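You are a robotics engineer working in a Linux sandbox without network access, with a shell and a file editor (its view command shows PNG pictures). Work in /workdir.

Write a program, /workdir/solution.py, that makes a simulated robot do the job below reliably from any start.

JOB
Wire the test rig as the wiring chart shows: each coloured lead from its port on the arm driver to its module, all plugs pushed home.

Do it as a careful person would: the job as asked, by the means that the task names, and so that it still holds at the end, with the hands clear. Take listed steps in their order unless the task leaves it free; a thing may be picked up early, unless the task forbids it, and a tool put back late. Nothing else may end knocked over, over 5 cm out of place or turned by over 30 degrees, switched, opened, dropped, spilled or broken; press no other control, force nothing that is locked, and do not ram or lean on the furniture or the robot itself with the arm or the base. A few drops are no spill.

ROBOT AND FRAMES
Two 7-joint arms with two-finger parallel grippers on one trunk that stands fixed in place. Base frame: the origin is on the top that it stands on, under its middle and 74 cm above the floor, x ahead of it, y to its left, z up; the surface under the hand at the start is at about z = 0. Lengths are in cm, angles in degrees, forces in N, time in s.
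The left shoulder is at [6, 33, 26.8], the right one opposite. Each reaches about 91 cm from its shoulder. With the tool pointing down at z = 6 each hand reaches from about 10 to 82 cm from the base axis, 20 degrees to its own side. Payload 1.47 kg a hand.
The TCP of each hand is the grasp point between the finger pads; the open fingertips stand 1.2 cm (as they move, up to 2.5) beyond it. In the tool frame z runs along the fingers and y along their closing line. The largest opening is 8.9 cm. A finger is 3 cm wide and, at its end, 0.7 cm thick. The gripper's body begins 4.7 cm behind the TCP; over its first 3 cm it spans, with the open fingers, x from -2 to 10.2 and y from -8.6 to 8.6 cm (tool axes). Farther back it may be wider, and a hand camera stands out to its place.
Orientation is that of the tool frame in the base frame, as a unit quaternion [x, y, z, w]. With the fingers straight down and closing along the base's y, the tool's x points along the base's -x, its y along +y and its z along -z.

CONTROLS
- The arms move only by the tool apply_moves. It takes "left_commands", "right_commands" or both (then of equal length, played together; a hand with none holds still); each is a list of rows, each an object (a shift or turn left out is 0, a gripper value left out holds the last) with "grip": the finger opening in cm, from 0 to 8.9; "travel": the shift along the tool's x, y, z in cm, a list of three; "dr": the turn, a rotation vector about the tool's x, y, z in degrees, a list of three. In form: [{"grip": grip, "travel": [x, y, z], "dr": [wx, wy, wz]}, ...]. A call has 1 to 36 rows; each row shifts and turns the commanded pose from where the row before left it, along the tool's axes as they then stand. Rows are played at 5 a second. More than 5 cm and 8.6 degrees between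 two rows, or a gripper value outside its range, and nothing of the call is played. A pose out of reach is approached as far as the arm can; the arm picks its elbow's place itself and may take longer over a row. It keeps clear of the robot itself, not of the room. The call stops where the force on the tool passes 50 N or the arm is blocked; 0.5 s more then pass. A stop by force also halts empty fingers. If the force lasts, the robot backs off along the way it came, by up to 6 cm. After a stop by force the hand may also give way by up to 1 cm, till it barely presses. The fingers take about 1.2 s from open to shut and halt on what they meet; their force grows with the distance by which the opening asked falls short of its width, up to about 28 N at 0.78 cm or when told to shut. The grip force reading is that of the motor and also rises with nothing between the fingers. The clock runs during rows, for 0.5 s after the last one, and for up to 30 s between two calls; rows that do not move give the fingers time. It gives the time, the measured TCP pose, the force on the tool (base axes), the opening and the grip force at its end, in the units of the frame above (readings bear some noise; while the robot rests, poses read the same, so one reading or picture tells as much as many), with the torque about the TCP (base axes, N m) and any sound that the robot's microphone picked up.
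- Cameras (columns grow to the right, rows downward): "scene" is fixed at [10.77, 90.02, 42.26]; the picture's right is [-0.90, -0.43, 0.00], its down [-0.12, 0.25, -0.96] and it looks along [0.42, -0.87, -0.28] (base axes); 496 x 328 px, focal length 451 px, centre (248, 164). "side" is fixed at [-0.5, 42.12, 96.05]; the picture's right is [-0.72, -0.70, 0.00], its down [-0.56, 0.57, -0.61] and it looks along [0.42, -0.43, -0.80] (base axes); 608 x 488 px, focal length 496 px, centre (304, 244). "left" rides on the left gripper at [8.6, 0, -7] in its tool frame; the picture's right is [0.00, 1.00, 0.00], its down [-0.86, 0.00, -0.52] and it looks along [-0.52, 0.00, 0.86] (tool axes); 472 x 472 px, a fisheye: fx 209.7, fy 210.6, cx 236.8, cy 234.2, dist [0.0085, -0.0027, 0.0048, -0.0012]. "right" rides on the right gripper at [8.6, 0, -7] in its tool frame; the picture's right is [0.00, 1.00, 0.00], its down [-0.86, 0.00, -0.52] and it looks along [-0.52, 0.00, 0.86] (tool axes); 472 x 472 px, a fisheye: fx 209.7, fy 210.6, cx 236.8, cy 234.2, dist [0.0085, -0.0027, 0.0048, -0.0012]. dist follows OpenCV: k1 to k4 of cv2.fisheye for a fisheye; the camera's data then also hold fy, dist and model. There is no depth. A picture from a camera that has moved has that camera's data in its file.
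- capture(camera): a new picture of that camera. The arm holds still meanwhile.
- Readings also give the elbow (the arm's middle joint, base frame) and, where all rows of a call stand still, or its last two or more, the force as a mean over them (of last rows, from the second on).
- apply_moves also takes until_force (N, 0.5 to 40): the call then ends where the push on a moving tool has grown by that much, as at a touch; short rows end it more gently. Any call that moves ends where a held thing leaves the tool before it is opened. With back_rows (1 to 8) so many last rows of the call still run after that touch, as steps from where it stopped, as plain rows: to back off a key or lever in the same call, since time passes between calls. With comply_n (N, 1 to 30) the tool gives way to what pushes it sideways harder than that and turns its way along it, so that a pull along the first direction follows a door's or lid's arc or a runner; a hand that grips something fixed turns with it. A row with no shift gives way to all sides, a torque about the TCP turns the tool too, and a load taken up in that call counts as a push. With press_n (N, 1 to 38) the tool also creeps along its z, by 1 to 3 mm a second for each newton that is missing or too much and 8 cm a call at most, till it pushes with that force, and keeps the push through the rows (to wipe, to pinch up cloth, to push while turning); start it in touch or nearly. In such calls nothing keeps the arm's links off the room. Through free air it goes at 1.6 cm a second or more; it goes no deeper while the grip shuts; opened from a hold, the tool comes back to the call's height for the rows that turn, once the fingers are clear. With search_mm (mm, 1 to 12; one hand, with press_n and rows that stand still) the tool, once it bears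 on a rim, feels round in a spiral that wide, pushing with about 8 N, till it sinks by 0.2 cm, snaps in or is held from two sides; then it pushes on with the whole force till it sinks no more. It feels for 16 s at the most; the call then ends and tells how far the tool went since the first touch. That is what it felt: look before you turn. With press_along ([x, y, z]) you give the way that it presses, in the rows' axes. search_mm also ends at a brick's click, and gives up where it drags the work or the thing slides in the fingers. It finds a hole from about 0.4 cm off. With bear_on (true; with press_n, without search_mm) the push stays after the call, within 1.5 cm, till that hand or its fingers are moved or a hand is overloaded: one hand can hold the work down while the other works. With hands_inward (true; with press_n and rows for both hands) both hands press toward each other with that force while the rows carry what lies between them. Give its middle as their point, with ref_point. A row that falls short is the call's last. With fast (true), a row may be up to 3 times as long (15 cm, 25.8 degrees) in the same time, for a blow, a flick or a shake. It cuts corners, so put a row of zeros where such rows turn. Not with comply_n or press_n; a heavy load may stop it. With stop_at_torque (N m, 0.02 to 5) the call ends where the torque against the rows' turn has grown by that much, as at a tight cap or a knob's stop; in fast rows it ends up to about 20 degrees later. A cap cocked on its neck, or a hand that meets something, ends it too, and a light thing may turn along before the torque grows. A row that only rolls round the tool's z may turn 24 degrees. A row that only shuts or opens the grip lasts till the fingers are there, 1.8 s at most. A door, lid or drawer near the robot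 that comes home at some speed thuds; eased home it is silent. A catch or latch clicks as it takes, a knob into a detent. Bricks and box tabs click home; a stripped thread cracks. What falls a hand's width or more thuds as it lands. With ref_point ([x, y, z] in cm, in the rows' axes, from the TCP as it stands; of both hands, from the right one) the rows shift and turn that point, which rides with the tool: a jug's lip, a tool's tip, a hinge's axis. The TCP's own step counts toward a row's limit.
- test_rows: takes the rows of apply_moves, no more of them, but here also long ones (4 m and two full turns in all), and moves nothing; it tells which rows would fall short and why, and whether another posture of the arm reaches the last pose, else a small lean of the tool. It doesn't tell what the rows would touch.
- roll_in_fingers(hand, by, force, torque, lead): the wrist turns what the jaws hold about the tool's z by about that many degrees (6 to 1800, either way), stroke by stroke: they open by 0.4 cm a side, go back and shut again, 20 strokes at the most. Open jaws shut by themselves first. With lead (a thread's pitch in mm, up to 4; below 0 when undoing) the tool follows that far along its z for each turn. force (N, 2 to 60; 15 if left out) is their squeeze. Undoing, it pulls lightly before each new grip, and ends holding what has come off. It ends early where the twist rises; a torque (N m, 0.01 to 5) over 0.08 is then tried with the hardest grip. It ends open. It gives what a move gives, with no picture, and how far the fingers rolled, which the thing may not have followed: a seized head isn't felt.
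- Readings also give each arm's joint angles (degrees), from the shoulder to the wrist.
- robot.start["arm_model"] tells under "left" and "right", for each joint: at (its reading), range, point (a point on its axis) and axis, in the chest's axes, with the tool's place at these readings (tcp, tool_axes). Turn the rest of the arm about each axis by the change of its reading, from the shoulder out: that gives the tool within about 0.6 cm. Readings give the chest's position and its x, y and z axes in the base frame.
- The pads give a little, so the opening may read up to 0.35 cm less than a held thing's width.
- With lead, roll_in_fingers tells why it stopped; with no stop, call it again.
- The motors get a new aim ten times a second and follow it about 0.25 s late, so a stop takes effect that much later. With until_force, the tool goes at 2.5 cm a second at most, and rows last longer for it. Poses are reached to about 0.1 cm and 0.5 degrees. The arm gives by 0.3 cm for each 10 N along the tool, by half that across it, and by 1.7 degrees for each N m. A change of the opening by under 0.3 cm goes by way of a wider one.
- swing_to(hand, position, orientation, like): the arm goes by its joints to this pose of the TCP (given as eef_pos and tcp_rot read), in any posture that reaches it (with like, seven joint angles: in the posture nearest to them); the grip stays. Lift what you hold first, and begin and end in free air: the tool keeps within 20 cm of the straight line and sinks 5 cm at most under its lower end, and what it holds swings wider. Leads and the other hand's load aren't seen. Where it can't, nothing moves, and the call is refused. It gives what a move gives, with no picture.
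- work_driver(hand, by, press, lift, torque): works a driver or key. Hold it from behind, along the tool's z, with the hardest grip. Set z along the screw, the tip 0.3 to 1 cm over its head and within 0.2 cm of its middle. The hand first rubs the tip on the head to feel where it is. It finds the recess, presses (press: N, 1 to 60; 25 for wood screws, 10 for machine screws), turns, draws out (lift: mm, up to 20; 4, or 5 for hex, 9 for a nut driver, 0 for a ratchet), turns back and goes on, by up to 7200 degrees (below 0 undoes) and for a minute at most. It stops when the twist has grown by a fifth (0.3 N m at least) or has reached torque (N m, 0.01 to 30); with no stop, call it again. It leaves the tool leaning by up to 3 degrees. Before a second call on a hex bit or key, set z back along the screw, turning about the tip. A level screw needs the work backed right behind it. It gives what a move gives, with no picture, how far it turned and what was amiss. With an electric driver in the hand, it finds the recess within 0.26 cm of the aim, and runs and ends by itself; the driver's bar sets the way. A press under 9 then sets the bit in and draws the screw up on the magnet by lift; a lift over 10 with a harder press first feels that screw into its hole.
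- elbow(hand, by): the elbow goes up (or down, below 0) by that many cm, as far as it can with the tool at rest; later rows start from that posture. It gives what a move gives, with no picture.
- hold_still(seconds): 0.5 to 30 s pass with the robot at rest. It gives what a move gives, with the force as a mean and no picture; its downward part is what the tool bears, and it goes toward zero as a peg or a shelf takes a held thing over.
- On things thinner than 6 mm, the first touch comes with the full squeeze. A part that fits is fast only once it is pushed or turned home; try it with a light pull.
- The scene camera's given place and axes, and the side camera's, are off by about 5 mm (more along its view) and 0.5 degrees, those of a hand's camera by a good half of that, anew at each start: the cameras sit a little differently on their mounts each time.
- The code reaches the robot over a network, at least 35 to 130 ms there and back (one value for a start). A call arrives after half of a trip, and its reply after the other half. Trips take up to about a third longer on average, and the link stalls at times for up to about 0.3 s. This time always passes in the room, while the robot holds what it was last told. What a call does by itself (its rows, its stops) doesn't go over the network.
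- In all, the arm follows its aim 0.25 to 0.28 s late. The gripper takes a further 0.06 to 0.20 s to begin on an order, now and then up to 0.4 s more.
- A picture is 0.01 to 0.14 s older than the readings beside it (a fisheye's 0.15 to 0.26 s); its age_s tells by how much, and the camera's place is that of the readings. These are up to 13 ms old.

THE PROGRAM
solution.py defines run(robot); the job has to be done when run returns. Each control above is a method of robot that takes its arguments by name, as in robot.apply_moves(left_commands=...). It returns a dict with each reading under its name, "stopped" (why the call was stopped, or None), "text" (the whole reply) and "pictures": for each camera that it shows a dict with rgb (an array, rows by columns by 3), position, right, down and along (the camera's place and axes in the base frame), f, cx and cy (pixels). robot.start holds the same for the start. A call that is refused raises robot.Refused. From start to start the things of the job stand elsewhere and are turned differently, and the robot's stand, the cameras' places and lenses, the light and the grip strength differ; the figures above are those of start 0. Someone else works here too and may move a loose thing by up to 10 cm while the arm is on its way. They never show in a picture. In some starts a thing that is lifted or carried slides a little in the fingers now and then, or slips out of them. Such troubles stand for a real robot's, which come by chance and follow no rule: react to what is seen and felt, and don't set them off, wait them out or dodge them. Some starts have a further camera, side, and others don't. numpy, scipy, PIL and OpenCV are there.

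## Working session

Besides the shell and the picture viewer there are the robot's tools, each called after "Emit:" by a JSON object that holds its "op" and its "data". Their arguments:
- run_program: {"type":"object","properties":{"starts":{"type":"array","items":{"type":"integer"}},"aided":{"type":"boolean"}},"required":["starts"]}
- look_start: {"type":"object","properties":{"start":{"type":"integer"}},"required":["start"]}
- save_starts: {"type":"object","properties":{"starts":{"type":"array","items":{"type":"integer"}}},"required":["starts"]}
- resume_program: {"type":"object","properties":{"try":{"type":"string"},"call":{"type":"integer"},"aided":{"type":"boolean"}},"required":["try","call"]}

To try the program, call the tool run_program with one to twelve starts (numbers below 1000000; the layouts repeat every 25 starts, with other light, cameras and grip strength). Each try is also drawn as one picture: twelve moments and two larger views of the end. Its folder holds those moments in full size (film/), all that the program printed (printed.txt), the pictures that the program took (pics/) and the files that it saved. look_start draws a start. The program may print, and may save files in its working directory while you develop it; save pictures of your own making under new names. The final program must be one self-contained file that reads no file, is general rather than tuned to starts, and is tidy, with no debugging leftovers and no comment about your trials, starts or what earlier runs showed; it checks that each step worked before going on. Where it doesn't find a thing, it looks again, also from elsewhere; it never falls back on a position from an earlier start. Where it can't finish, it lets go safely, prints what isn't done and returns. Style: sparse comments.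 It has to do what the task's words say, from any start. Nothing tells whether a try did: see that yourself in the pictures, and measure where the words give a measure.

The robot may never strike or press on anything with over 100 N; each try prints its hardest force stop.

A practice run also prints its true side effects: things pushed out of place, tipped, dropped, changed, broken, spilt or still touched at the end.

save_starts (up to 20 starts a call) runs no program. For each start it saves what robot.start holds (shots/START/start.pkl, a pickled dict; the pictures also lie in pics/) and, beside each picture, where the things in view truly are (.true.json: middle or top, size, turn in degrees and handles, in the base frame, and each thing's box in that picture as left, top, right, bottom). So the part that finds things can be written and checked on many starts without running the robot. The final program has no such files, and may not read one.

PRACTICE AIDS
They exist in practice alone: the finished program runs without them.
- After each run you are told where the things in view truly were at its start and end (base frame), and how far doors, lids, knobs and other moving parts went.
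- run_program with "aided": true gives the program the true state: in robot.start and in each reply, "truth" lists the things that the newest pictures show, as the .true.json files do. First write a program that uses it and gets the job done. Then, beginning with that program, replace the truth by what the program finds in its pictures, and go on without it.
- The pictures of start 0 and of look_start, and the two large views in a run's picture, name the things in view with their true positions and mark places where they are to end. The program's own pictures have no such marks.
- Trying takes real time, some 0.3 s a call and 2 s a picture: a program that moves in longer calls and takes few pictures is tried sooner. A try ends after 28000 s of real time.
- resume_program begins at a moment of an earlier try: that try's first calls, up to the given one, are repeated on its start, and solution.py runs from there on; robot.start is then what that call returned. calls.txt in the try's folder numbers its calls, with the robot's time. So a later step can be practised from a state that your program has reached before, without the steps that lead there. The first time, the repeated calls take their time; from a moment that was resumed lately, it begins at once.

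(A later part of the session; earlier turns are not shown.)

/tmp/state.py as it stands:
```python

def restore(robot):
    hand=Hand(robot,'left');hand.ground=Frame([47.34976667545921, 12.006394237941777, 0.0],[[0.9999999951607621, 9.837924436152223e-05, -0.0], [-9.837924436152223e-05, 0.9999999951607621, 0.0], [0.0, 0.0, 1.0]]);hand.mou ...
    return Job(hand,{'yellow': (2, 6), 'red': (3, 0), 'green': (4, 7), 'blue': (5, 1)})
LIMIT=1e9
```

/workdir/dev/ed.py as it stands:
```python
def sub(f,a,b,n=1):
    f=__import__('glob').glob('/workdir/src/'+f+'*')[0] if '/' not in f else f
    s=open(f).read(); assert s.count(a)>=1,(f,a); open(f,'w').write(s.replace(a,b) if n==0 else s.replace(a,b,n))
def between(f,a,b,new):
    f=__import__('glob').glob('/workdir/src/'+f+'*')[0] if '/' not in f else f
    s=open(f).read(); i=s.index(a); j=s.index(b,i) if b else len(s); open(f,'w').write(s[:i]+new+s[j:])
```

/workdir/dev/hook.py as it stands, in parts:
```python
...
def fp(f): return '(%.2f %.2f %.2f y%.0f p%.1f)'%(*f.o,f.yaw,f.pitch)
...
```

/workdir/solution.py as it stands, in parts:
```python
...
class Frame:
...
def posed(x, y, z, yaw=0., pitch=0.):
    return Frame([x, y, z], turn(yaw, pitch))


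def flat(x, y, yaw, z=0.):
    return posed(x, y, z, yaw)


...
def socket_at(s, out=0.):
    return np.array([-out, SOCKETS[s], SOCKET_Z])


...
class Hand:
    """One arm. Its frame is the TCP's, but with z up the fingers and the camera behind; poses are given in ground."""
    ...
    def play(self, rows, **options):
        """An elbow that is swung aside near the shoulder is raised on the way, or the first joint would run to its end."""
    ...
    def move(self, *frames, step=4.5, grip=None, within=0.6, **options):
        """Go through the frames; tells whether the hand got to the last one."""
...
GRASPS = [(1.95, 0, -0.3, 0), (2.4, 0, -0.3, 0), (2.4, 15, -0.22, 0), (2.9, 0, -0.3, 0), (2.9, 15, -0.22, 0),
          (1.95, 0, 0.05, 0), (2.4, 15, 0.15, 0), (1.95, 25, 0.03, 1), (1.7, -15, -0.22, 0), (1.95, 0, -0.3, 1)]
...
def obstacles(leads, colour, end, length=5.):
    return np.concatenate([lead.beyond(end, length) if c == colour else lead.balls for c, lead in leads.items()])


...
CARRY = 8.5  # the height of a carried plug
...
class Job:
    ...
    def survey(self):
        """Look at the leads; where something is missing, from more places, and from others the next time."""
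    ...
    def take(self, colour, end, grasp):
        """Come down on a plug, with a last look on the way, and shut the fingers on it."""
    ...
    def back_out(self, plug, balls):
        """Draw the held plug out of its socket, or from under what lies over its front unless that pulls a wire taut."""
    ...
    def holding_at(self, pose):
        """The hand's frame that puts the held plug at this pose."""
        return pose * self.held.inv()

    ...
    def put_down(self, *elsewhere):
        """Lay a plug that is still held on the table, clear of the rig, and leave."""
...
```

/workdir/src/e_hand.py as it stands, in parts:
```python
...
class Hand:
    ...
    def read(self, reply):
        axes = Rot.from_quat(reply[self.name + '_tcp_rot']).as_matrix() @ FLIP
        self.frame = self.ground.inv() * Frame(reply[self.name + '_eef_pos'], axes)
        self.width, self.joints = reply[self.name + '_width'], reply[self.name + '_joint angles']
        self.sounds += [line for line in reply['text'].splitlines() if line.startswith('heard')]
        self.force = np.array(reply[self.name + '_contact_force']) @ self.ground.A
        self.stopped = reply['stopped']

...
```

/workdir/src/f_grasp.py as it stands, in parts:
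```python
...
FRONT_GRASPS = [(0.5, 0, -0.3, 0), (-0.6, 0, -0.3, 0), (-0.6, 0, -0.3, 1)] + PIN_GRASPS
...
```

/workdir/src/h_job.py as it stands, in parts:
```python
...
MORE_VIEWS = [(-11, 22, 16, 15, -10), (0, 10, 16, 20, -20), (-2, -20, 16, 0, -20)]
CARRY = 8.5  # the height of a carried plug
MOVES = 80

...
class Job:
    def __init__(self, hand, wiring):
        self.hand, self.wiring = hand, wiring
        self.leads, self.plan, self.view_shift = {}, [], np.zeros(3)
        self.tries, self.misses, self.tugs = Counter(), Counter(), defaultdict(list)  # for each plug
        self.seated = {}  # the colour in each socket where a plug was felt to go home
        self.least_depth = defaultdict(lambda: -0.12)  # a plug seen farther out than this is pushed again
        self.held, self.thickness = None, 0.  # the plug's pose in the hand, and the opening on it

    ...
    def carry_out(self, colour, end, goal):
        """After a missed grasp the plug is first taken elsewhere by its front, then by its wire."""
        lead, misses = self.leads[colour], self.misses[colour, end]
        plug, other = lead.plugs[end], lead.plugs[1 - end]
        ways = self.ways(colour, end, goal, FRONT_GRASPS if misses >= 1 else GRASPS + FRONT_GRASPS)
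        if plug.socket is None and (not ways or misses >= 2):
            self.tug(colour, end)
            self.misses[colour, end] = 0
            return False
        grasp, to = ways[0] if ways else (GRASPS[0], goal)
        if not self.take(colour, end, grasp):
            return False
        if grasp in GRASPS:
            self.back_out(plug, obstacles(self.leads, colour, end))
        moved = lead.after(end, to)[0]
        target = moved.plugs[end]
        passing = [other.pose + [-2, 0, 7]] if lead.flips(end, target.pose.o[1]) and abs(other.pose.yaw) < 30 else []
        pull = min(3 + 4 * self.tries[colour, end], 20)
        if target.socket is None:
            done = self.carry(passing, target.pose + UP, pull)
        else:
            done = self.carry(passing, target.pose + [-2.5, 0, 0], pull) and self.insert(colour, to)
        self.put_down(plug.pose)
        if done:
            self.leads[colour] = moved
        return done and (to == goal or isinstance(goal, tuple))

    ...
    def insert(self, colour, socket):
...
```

```bash
cd /workdir && cat src/f_grasp.py src/c_plug.py; ls runs | grep -E "312|320"; ls dev
```

```text
JAWS, PINCH = 2.4, 1.5  # openings to go round a plug, and round a wire or a pin
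TRUNK = 8.  # the room kept round the middle of the robot


def finger_thickness(h):
    return np.interp(h, [-TIPS, 1.2, 1.7, 3, 3.8, 4.3, 4.5], [0.75, 0.9, 1.3, 2.6, 4, 4.9, 5.7])


def gripper_outline():
    h = np.arange(-TIPS, 9, 0.4)
    x, y = np.interp(h, [1.2, 1.7, 3, 4.2, 4.3], [1.5, 1.3, 0.9, 0.7, 2]), finger_thickness(h) + 1.4
    camera = list(itertools.product((-7, -11.5), (-3, 3), (4.7,)))
    return np.concatenate([np.c_[i * x, j * y, h] for i in (1, -1) for j in (1, -1)] + [camera])


OUTLINE = gripper_outline()


def rig_gap(points):
    """Least distance of the points from the rig: its base plate, its boxes and what stands on the modules."""
    x, y, z = points[:, 0], abs(points[:, 1]), points[:, 2]
    solids = [np.maximum(-0.3 - x, z - 1.2), np.maximum(-x, z - BOX_TOP), np.max([1 - x, z - 12.5, 11.5 - y], 0)]
    return np.maximum(np.min(solids, 0), y - RIG_HALF - 1).min()


def finger_gap(frame, opening, balls):
    """Least distance of the balls from the room that the fingers sweep as they come down and shut."""
    x, y, h = frame.into(balls[:, :3]).T
    return (np.max([abs(x) - 1.5, abs(y) - opening / 2 - finger_thickness(h), -TIPS - h], 0) - balls[:, 3]).min(initial=9)


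def feasible(hand, frame):
    outline = frame.out(OUTLINE)
    return hand.reaches(frame) and rig_gap(outline) > 0.2 and np.hypot(*hand.ground.out(outline)[:, :2].T).min() > TRUNK


def way_in(hand, frame, opening, top, balls):
    """The frames for the fingers to pass on their way down to frame; None if there is no room.

    Where wires cover the place, the fingers come down beside it, shut, and brush them off just above top.
    """
    plugs = balls[balls[:, 3] > WIRE]
    if not feasible(hand, frame) or finger_gap(frame, opening, plugs) < 0:
        return None
    if finger_gap(frame, opening, balls) > 0.05:
        return []
    above, ahead = frame + (top + 0.12 - frame.out(OUTLINE)[:, 2].min()) * UP, turn(frame.yaw)
    starts = [(np.hypot(x, y) + 0.3 * x, above + ahead @ [x, y, 0]) for x in range(-4, 5) for y in np.arange(-4, 4.5, 0.5)]
    starts = [(cost - 6 * min(gap, 0.7), start) for cost, start in starts if (gap := finger_gap(start, 0, balls)) > 0.25]
    for _, start in sorted(starts, key=lambda option: option[0]):
        if feasible(hand, start) and finger_gap(start + (above.o - start.o) / 2, 0, plugs) > 0.2:
            return [start, above]
    return None


# How far behind the plug's front the fingers take it, their lean to its tail, their tips' height over its axis,
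# and whether the hand faces backwards.
GRASPS = [(1.95, 0, -0.3, 0), (2.4, 0, -0.3, 0), (2.4, 15, -0.22, 0), (2.9, 0, -0.3, 0), (2.9, 15, -0.22, 0),
          (1.95, 0, 0.05, 0), (2.4, 15, 0.15, 0), (1.95, 25, 0.03, 1), (1.7, -15, -0.22, 0), (1.95, 0, -0.3, 1)]
# These only serve to take a plug elsewhere; for its pin, the fingers come down ahead of it.
PIN_GRASPS = [(-2.3, 0, -0.5, 0), (-2.3, 0, -0.5, 1), (-2.3, -15, -0.3, 0)]
FRONT_GRASPS = [(0.5, 0, -0.3, 0), (-0.6, 0, -0.3, 0), (-0.6, 0, -0.3, 1)] + PIN_GRASPS


def grasp_frame(plug, grasp):
    back, lean, rise, backwards = grasp
    return posed(*plug.out([-back, 0, 0]) + rise * UP, plug.yaw, lean) * posed(0, 0, TIPS, 180 * backwards)


def opening_for(grasp):
    return PINCH if grasp in PIN_GRASPS else JAWS


def ways_in(hand, plug, grasps, balls):
    """Those grasps that have room at the plug, each with its way in."""
    ways = {g: way_in(hand, grasp_frame(plug.pose, g), opening_for(g), plug.top, balls) for g in grasps if plug.quality}
    return {g: way for g, way in ways.items() if way is not None}


def awkwardness(hand, plug):
    """The cost, in moves, of the trouble that the rig and the arm's reach give in taking this plug."""
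    for n, cost in ((0, 0), (4, 0.3), (7, 1), (8, 1)):
        if plug.quality and feasible(hand, grasp_frame(plug.pose, GRASPS[n])):
            return cost + max(abs(plug.pose.yaw) - 40, 0) / 60
    return TUG


def plug_parts():
    """Corner points of the plug's convex parts: body, strain relief, start of the wire."""
    r = 0.29
    rounds = [np.array(d) / np.linalg.norm(d) for d in itertools.product((0, 1), repeat=3) if any(d)]
    body = [c * ([BODY / 2 - r, HALF - r, HALF - r] + r * d) - [BODY / 2, 0, 0]
            for c in np.array(list(itertools.product((-1, 1), repeat=3))) for d in rounds]
    a = np.linspace(0, 2 * np.pi, 10, endpoint=False)

    def ring(x, radius):
        return np.c_[np.full(len(a), x), radius * np.cos(a), radius * np.sin(a)]
    return [np.array(body), np.r_[ring(-BODY, 0.49), ring(-TAIL, 0.26)], np.r_[ring(-TAIL, WIRE), ring(-TAIL - 0.8, WIRE)]]


PARTS = plug_parts()


def silhouette(view, eye, plug, pixels, parts=PARTS):
    """How far pixels lie outside the plug's outline, the outline's normal there and its point on the plug."""
    found = []
    for part in parts:
        uv = view.pixel(plug.out(part), eye)
        a = cv2.convexHull(uv.astype(np.float32), returnPoints=False)[:, 0]
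        b = np.append(a[1:], a[0])
        edge = uv[b] - uv[a]
        length = np.maximum(np.hypot(*edge.T), 1e-9)
        normal = edge[:, ::-1] * [1, -1] / length[:, None]
        beyond = pixels @ normal.T - (uv[a] * normal).sum(1)
        k = beyond.argmax(1)
        t = np.clip(((pixels - uv[a[k]]) * edge[k]).sum(1) / length[k] ** 2, 0, 1)[:, None]
        found.append(np.column_stack([beyond[np.arange(len(k)), k], normal[k], part[a[k]] * (1 - t) + part[b[k]] * t]))
    found = np.array(found)
    found = found[found[..., 0].argmin(0), np.arange(len(pixels))]
    return found[:, 0], found[:, 1:3], found[:, 3:]


def plug_window(view, colour, plug, margin, held):
    """Usable pixels on and around the plug, with their share of its colour."""
    uv = view.pixel(plug.out(np.concatenate(PARTS[:2])))
    lo, hi = np.clip([uv.min(0) - margin, uv.max(0) + margin + 1], 0, len(view.gray)).astype(int)
    pixels = grid(np.arange(lo[0], hi[0]), np.arange(lo[1], hi[1]), 0)[..., :2].reshape(-1, 2)
    u, v = pixels.astype(int).T
    usable = silhouette(view, view.pose(), plug, pixels, PARTS[:2])[0] < margin
    whole = usable.sum()
    usable &= sum(view.colours[c][v, u] for c in HUES if c != colour) < 0.3
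    if not held:
        usable &= view.clear[v, u] > 0
    if usable.sum() > max(30, 0.55 * whole):
        return view, view.pose(), pixels[usable], view.colours[colour][v, u][usable]


def fit_plug(views, colour, guess, spread, margins=(6, 3), held=False):
    """Fit the plug's silhouette, starting at guess.

    spread: how far x, y, z, yaw, pitch and roll may be expected to differ from it (0: fixed).
    Gives the pose and the overlap of model and picture (0 to 1) in each view that shows the plug.
    """
    scale = np.diag(spread)[np.array(spread) > 0]
    step = np.zeros(len(scale))

    def place(step):
        x = step @ scale
        return guess * flat(-BODY / 2, 0, 0) * Frame(x[:3], turn(*x[3:])) * flat(BODY / 2, 0, 0)

    def drawn(distance, soft):
        return 1 / (1 + np.exp(np.clip(4 * (distance + 0.18) / soft, -20, 20)))

    for margin in margins:
        windows = [w for v in views if (w := plug_window(v, colour, place(step), margin, held))]
        if not windows:
            return place(step), []
        soft = margin / 2.2
        for _ in range(10):
            plug, nudged = place(step), [place(step + d) for d in np.eye(len(step)) * 0.01]
            normal_matrix, pull = np.eye(len(step)) * 0.25, -0.25 * step
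            for view, eye, pixels, seen in windows:
                distance, normal, point = silhouette(view, eye, plug, pixels)
                model = drawn(distance, soft)
                uv = view.pixel(np.array([p.out(point) for p in [plug] + nudged]), eye)
                slope = ((uv[1:] - uv[0]) * normal).sum(-1) * (400 / soft * model * (1 - model))
                weighted = slope / np.hypot(1, (seen - model) / 0.3)
                normal_matrix += weighted @ slope.T
                pull += weighted @ (seen - model)
            change = np.clip(np.linalg.solve(normal_matrix, pull), -1, 1)
            step += change
            if abs(change).max() < 0.012 * margin:
                break
    plug = place(step)
    models = [(drawn(silhouette(view, eye, plug, pixels)[0], 1.), seen) for view, eye, pixels, seen in windows]
    return plug, [np.minimum(*m).sum() / max(np.maximum(*m).sum(), 1) for m in models]
019_start320
020_start320
022_start312
023_start312
ba0.py
base.py
bylayout.py
cam.py
cmp.py
ed.py
elbows.py
exp.sh
exp1.py
exp2.py
exp3.py
exp4.py
hook.py
ik.py
layouts.py
lib.py
logs.py
miss.py
mont.py
pick.py
replan.py
sum.sh
t_plan.py
t_rig.py
t_trace.py
takes.py
x1.py
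x2.py
x3.py
x4.py
x_swing.py
```

```bash
cd /workdir && python3 - <<'P'
import glob,re,numpy as np
for f in sorted(glob.glob('runs/0[23]*/log.txt')):
    if int(f[5:8])<28: continue
    L=open(f).read().split('\n')
    for i,l in enumerate(L):
        if ' carry False' in l:
            p=L[i-1]
            m=re.search(r'\] \[([-\d., ]+)\] ([\d.]+)$',p)
            mv=next((x for x in L[i:] if '=====' in x),'').split('=====')[-1]
            print(f[5:17],l[5:11],mv,re.search(r'w=[\d.]+.*',l)[0],'F=',m and np.linalg.norm(eval(m[1])).round(1),'pop' if 'pop' in p else '', 'left tool' if 'left the' in p or 'leaves' in p else '')
P
grep -h "grip    ->" runs/0[23]*/log.txt | awk '{for(i=1;i<=NF;i++) if($i=="->") print $(i+1)}' | sort -n | uniq -c | tr '\n' ';'
```

```text
028_start456 240.4   ('red', 0, 3) False w=0.01 plug (47159.99 -6823.44 47355.48 y-14 p3.3) F= 546895980.8  
030_start495 436.8   ('red', 0, 3) False w=1.61 plug (-5.30 -3.52 8.56 y6 p0.1) F= 2.7  
030_start495 515.2   ('red', 0, 3) False w=1.63 plug (-6.74 -3.43 8.27 y3 p-0.0) F= 6.7  
034_start519 577.7   ('green', 1, (-9, 24.5)) False w=0.54 plug (-10.41 20.33 8.51 y-3 p0.1) F= 6.9  
034_start522 301.4   ('blue', 1, 1) False w=1.59 plug (-5.08 13.45 8.50 y3 p0.1) F= 4.8  
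034_start537 660.2   ('green', 1, 4) False w=1.63 plug (-16.47 3.26 8.69 y-0 p1.2) F= 0.5  
035_start610 341.2   ('red', 1, (-19.5, 11)) False w=1.60 plug (-16.01 -0.56 8.47 y34 p0.1) F= 1.0  
039_start487 779.4   ('red', 0, 0) False w=0.01 plug (-131.98 41.86 29.04 y81 p25.6) F= 7217934998.1 pop 
      1 0.21;      2 0.29;      2 0.30;      3 0.31;      2 0.32;      2 0.33;      1 0.35;      1 0.36;      1 0.38;      1 0.51;      1 0.53;      1 0.54;      2 0.55;      1 0.57;      2 1.67;      1 1.68;      1 1.69;      1 1.70;      1 1.77;      1 1.79;      1 1.80;      1 2.19;      2 2.21;
```

```bash
cd /workdir && cat dev/exp.sh; sed -n 1,6p runs/039_start487/log.txt | cut -c1-200; cat > dev/x5.py <<'P'

LIMIT=1e9
def _run(robot):
    hand=Hand(robot,'left');hand.ground=flat(42.5,7,0);hand.read(robot.start)
    job=Job(hand,{})
    print('start',fp(hand.frame),hand.joints,hand.width)
    job.held=posed(1.95,0,-2.45,0,0);job.thickness=hand.width
    start=hand.frame*job.held
    target=Frame(socket_at(0))+[-2.5,0,0]
    lifted, over = (Frame([min(p.o[0], x), p.o[1], CARRY], p.A) for p, x in ((start, -1.5), (target, -4)))
    rows=hand.rows([job.holding_at(p) for p in (lifted,Frame(socket_at(3))+[-2,0,7],over,target)],1.5)
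    for k,r in enumerate(rows):
        hand.play([r],until_force=20)
        print(k,fp(hand.frame),hand.force,hand.width,hand.stopped,hand.sounds,flush=True)
        if k%3==0:
            robot.capture(camera='scene');robot.capture(camera='left')
P
cat src/[a-y]_*.py dev/hook.py dev/x5.py > solution.py
```

```text
#!/bin/bash
# exp.sh RUN file : src + hook + state of RUN + experiment
cd /workdir
python3 - $1 > /tmp/state.py <<'P'
import pickle,sys,glob
d=pickle.load(open(glob.glob(f'runs/{sys.argv[1]}*/log.pkl')[0],'rb'))['log'][-1]
print(f'''
def restore(robot):
    hand=Hand(robot,'left');hand.ground=Frame({d['ground'][0].tolist()},{d['ground'][1].tolist()});hand.mount[:]={d['mount'].tolist()};hand.read(robot.start)
    return Job(hand,{{'yellow': (2, 6), 'red': (3, 0), 'green': (4, 7), 'blue': (5, 1)}})
LIMIT=1e9''')
P
cat src/[a-y]_*.py dev/hook.py /tmp/state.py $2 > solution.py
python3 -c "NOLOG=1;exec(open('solution.py').read())" && echo built
   8/ 10.7 straighten [-80. -22.  62. 112.  19.  79. 156.] [  30.  -18.    3.  132.    1.   66. -147.]
  12/ 13.3 find_rig (42.16 7.53 0.00 y0 p0.0) 0.79
  19/ 17.2 find_rig (42.12 7.43 0.00 y0 p0.0) 0.76
  41/ 33.4 adjust (42.42 7.01 0.00 y0 p0.0) 17 [-0.49  0.23  0.16 -0.01 -0.    0.01]
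  51/ 39.0 read_chart {'yellow': (2, 6), 'red': (3, 0), 'green': (4, 7), 'blue': (5, 1)}
 104/ 55.9 __init__ S0 True
```

Emit:
{"op": "resume_program", "data": {"try": "039_start487", "call": 372, "aided": true}}

```text
start 487: the program ran to its end; ended at 793 s after 55 calls; force stops 0; side effects: none; picture: runs/040_start487/film.png
truly, at the start (base frame, cm): yellow lead middle [26.7, -9.0, 0.4]; yellow plug middle [34.5, 0.4, 0.8], turned -61.0 degrees; yellow plug middle [38.5, -5.7, 0.8], turned -57.0 degrees; red lead middle [26.5, -12.6, 0.5]; red plug middle [38.9, -14.2, 0.8], turned -112.0 degrees; red plug middle [35.4, -20.5, 0.8], turned -111.0 degrees; green lead middle [23.5, 28.2, 0.4]; green plug middle [34.2, 34.1, 0.8], turned -78.0 degrees; green plug middle [35.5, 27.2, 0.8], turned -82.0 degrees; blue lead middle [27.7, 24.6, 0.3]; blue plug middle [39.6, 21.5, 0.8], turned -122.0 degrees; blue plug middle [35.6, 15.5, 0.8], turned -117.0 degrees; rubber pad middle [30.0, -30.8, 1.4], turned -90.0 degrees; thumb nut middle [21.7, -30.8, 1.5], turned -90.0 degrees; clamp plate middle [38.0, -37.0, 2.3], turned -90.0 degrees; vacuum pump middle [30.0, -37.8, 3.8], turned -90.0 degrees
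truly, at the end (base frame, cm): yellow lead middle [32.2, 4.6, 2.0]; yellow plug middle [40.9, 13.9, 4.0], turned -90.0 degrees; yellow plug middle [40.9, -8.4, 4.0], turned -93.0 degrees; red lead middle [29.1, 7.0, 2.0]; red plug middle [36.7, -1.9, 0.9], turned -126.0 degrees; red plug middle [41.0, 9.3, 4.0], turned -90.0 degrees; green lead middle [14.2, 23.7, 0.3]; green plug middle [26.3, 35.2, 0.8], turned -54.0 degrees; green plug middle [21.5, 10.4, 0.8], turned -125.0 degrees; blue lead middle [24.9, 17.9, 1.7]; blue plug middle [40.9, 22.5, 4.0], turned -90.0 degrees; blue plug middle [22.6, 1.4, 1.0], turned -170.0 degrees; folded red t-shirt middle [24.0, 53.8, 3.1], turned -89.0 degrees; folded red t-shirt middle [24.3, 54.2, 1.0], turned -91.0 degrees; relay middle [30.0, -44.0, 2.4], turned -90.0 degrees; vacuum pump middle [30.0, -37.8, 3.8], turned -90.0 degrees
start (-11.32 -9.54 5.12 y-52 p-0.1) [-11.2, 28.3, 65.3, 133.5, -40.8, 41.6, -148.0] 0.0
0 (-11.30 -9.55 6.55 y-52 p-0.1) [-0.3  0.5  0.2] 0.0 None []
1 (-11.27 -9.51 8.03 y-52 p-0.1) [-0.7 -0.8  0.5] 0.0 None []
2 (-11.35 -9.40 9.50 y-52 p-0.1) [-0.7 -1.   0.8] 0.0 None []
3 (-11.26 -9.51 10.90 y-52 p-0.1) [ 0.5  0.2 -0.9] 0.0 None []
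4 (-10.55 -8.29 11.10 y-47 p-0.0) [ 0.6 -0.5  0.5] 0.0 None []
5 (-9.91 -7.13 11.35 y-42 p0.1) [-0.6 -0.2 -0.3] 0.0 None []
6 (-9.14 -5.96 11.74 y-37 p0.1) [0.2 0.8 0.5] 0.0 None []
7 (-8.36 -4.69 11.96 y-32 p-0.3) [0.3 0.2 0.2] 0.0 None []
8 (-7.55 -3.48 12.11 y-26 p0.1) [-0.5 -0.2 -0.3] 0.0 None []
9 (-6.76 -2.36 12.36 y-21 p0.0) [ 0.4  0.4 -0.9] 0.0 None []
10 (-6.18 -1.13 12.63 y-16 p0.0) [ 0.6 -0.5  0. ] 0.0 None []
11 (-5.42 -0.09 12.97 y-11 p-0.1) [-0.2  0.4  0.7] 0.0 None []
12 (-4.62 1.14 13.11 y-6 p-0.1) [0.1 0.2 0.5] 0.0 None []
13 (-3.84 2.38 13.42 y-0 p-0.1) [-0.6 -0.8  0.9] 0.0 None []
14 (-4.10 3.85 13.25 y0 p0.0) [-0.1 -0.3 -0.5] 0.0 None []
15 (-4.24 5.24 13.05 y0 p0.0) [-0.5 -0.2 -0.8] 0.0 None []
16 (-4.38 6.72 12.91 y-0 p-0.1) [0.5 0.7 0.4] 0.0 None []
17 (-4.53 8.28 12.69 y-0 p-0.1) [-0.7  0.2 -0.2] 0.0 None []
18 (-4.56 9.68 12.54 y0 p0.0) [ 0.4 -0.5  0. ] 0.0 None []
19 (-4.74 11.09 12.39 y0 p0.0) [0.6 0.  0. ] 0.0 None []
20 (-4.83 12.62 12.27 y0 p0.0) [-0.3  0.4  0.1] 0.0 None []
21 (-4.89 14.18 12.02 y-0 p-0.1) [ 0.7 -0.4  0.9] 0.0 None []
22 (-5.14 15.61 11.85 y0 p0.0) [0.3 0.6 0.1] 0.0 None []
23 (-5.22 17.09 11.63 y0 p0.0) [-0.2 -0.2  0.1] 0.0 None []
24 (-5.37 18.52 11.43 y0 p-0.0) [-0.7  0.2 -0.2] 0.0 None []
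25 (-5.45 20.01 11.33 y-0 p-0.1) [ 0.5 -0.5 -0.7] 0.0 None []
26 (-5.55 21.40 11.14 y-0 p-0.1) [ 0.8 -0.2 -0.4] 0.0 None []
27 (-5.65 22.93 10.98 y-0 p-0.1) [-0.2 -0.1 -0.3] 0.0 None []
28 (-5.86 24.52 10.85 y0 p-0.0) [ 0.9 -0.2  0.5] 0.0 None []
29 (-5.47 24.60 9.78 y-0 p-0.1) [ 0.8  0.8 -0.4] 0.0 None []
30 (-5.15 24.50 8.60 y-0 p-0.1) [0.5 0.1 0.5] 0.0 None []
31 (-4.60 24.57 7.60 y-0 p-0.1) [ 0.3 -0.4  0.1] 0.0 None []
32 (-4.19 24.56 6.34 y-0 p-0.1) [ 0.   0.2 -0.5] 0.0 None []
```

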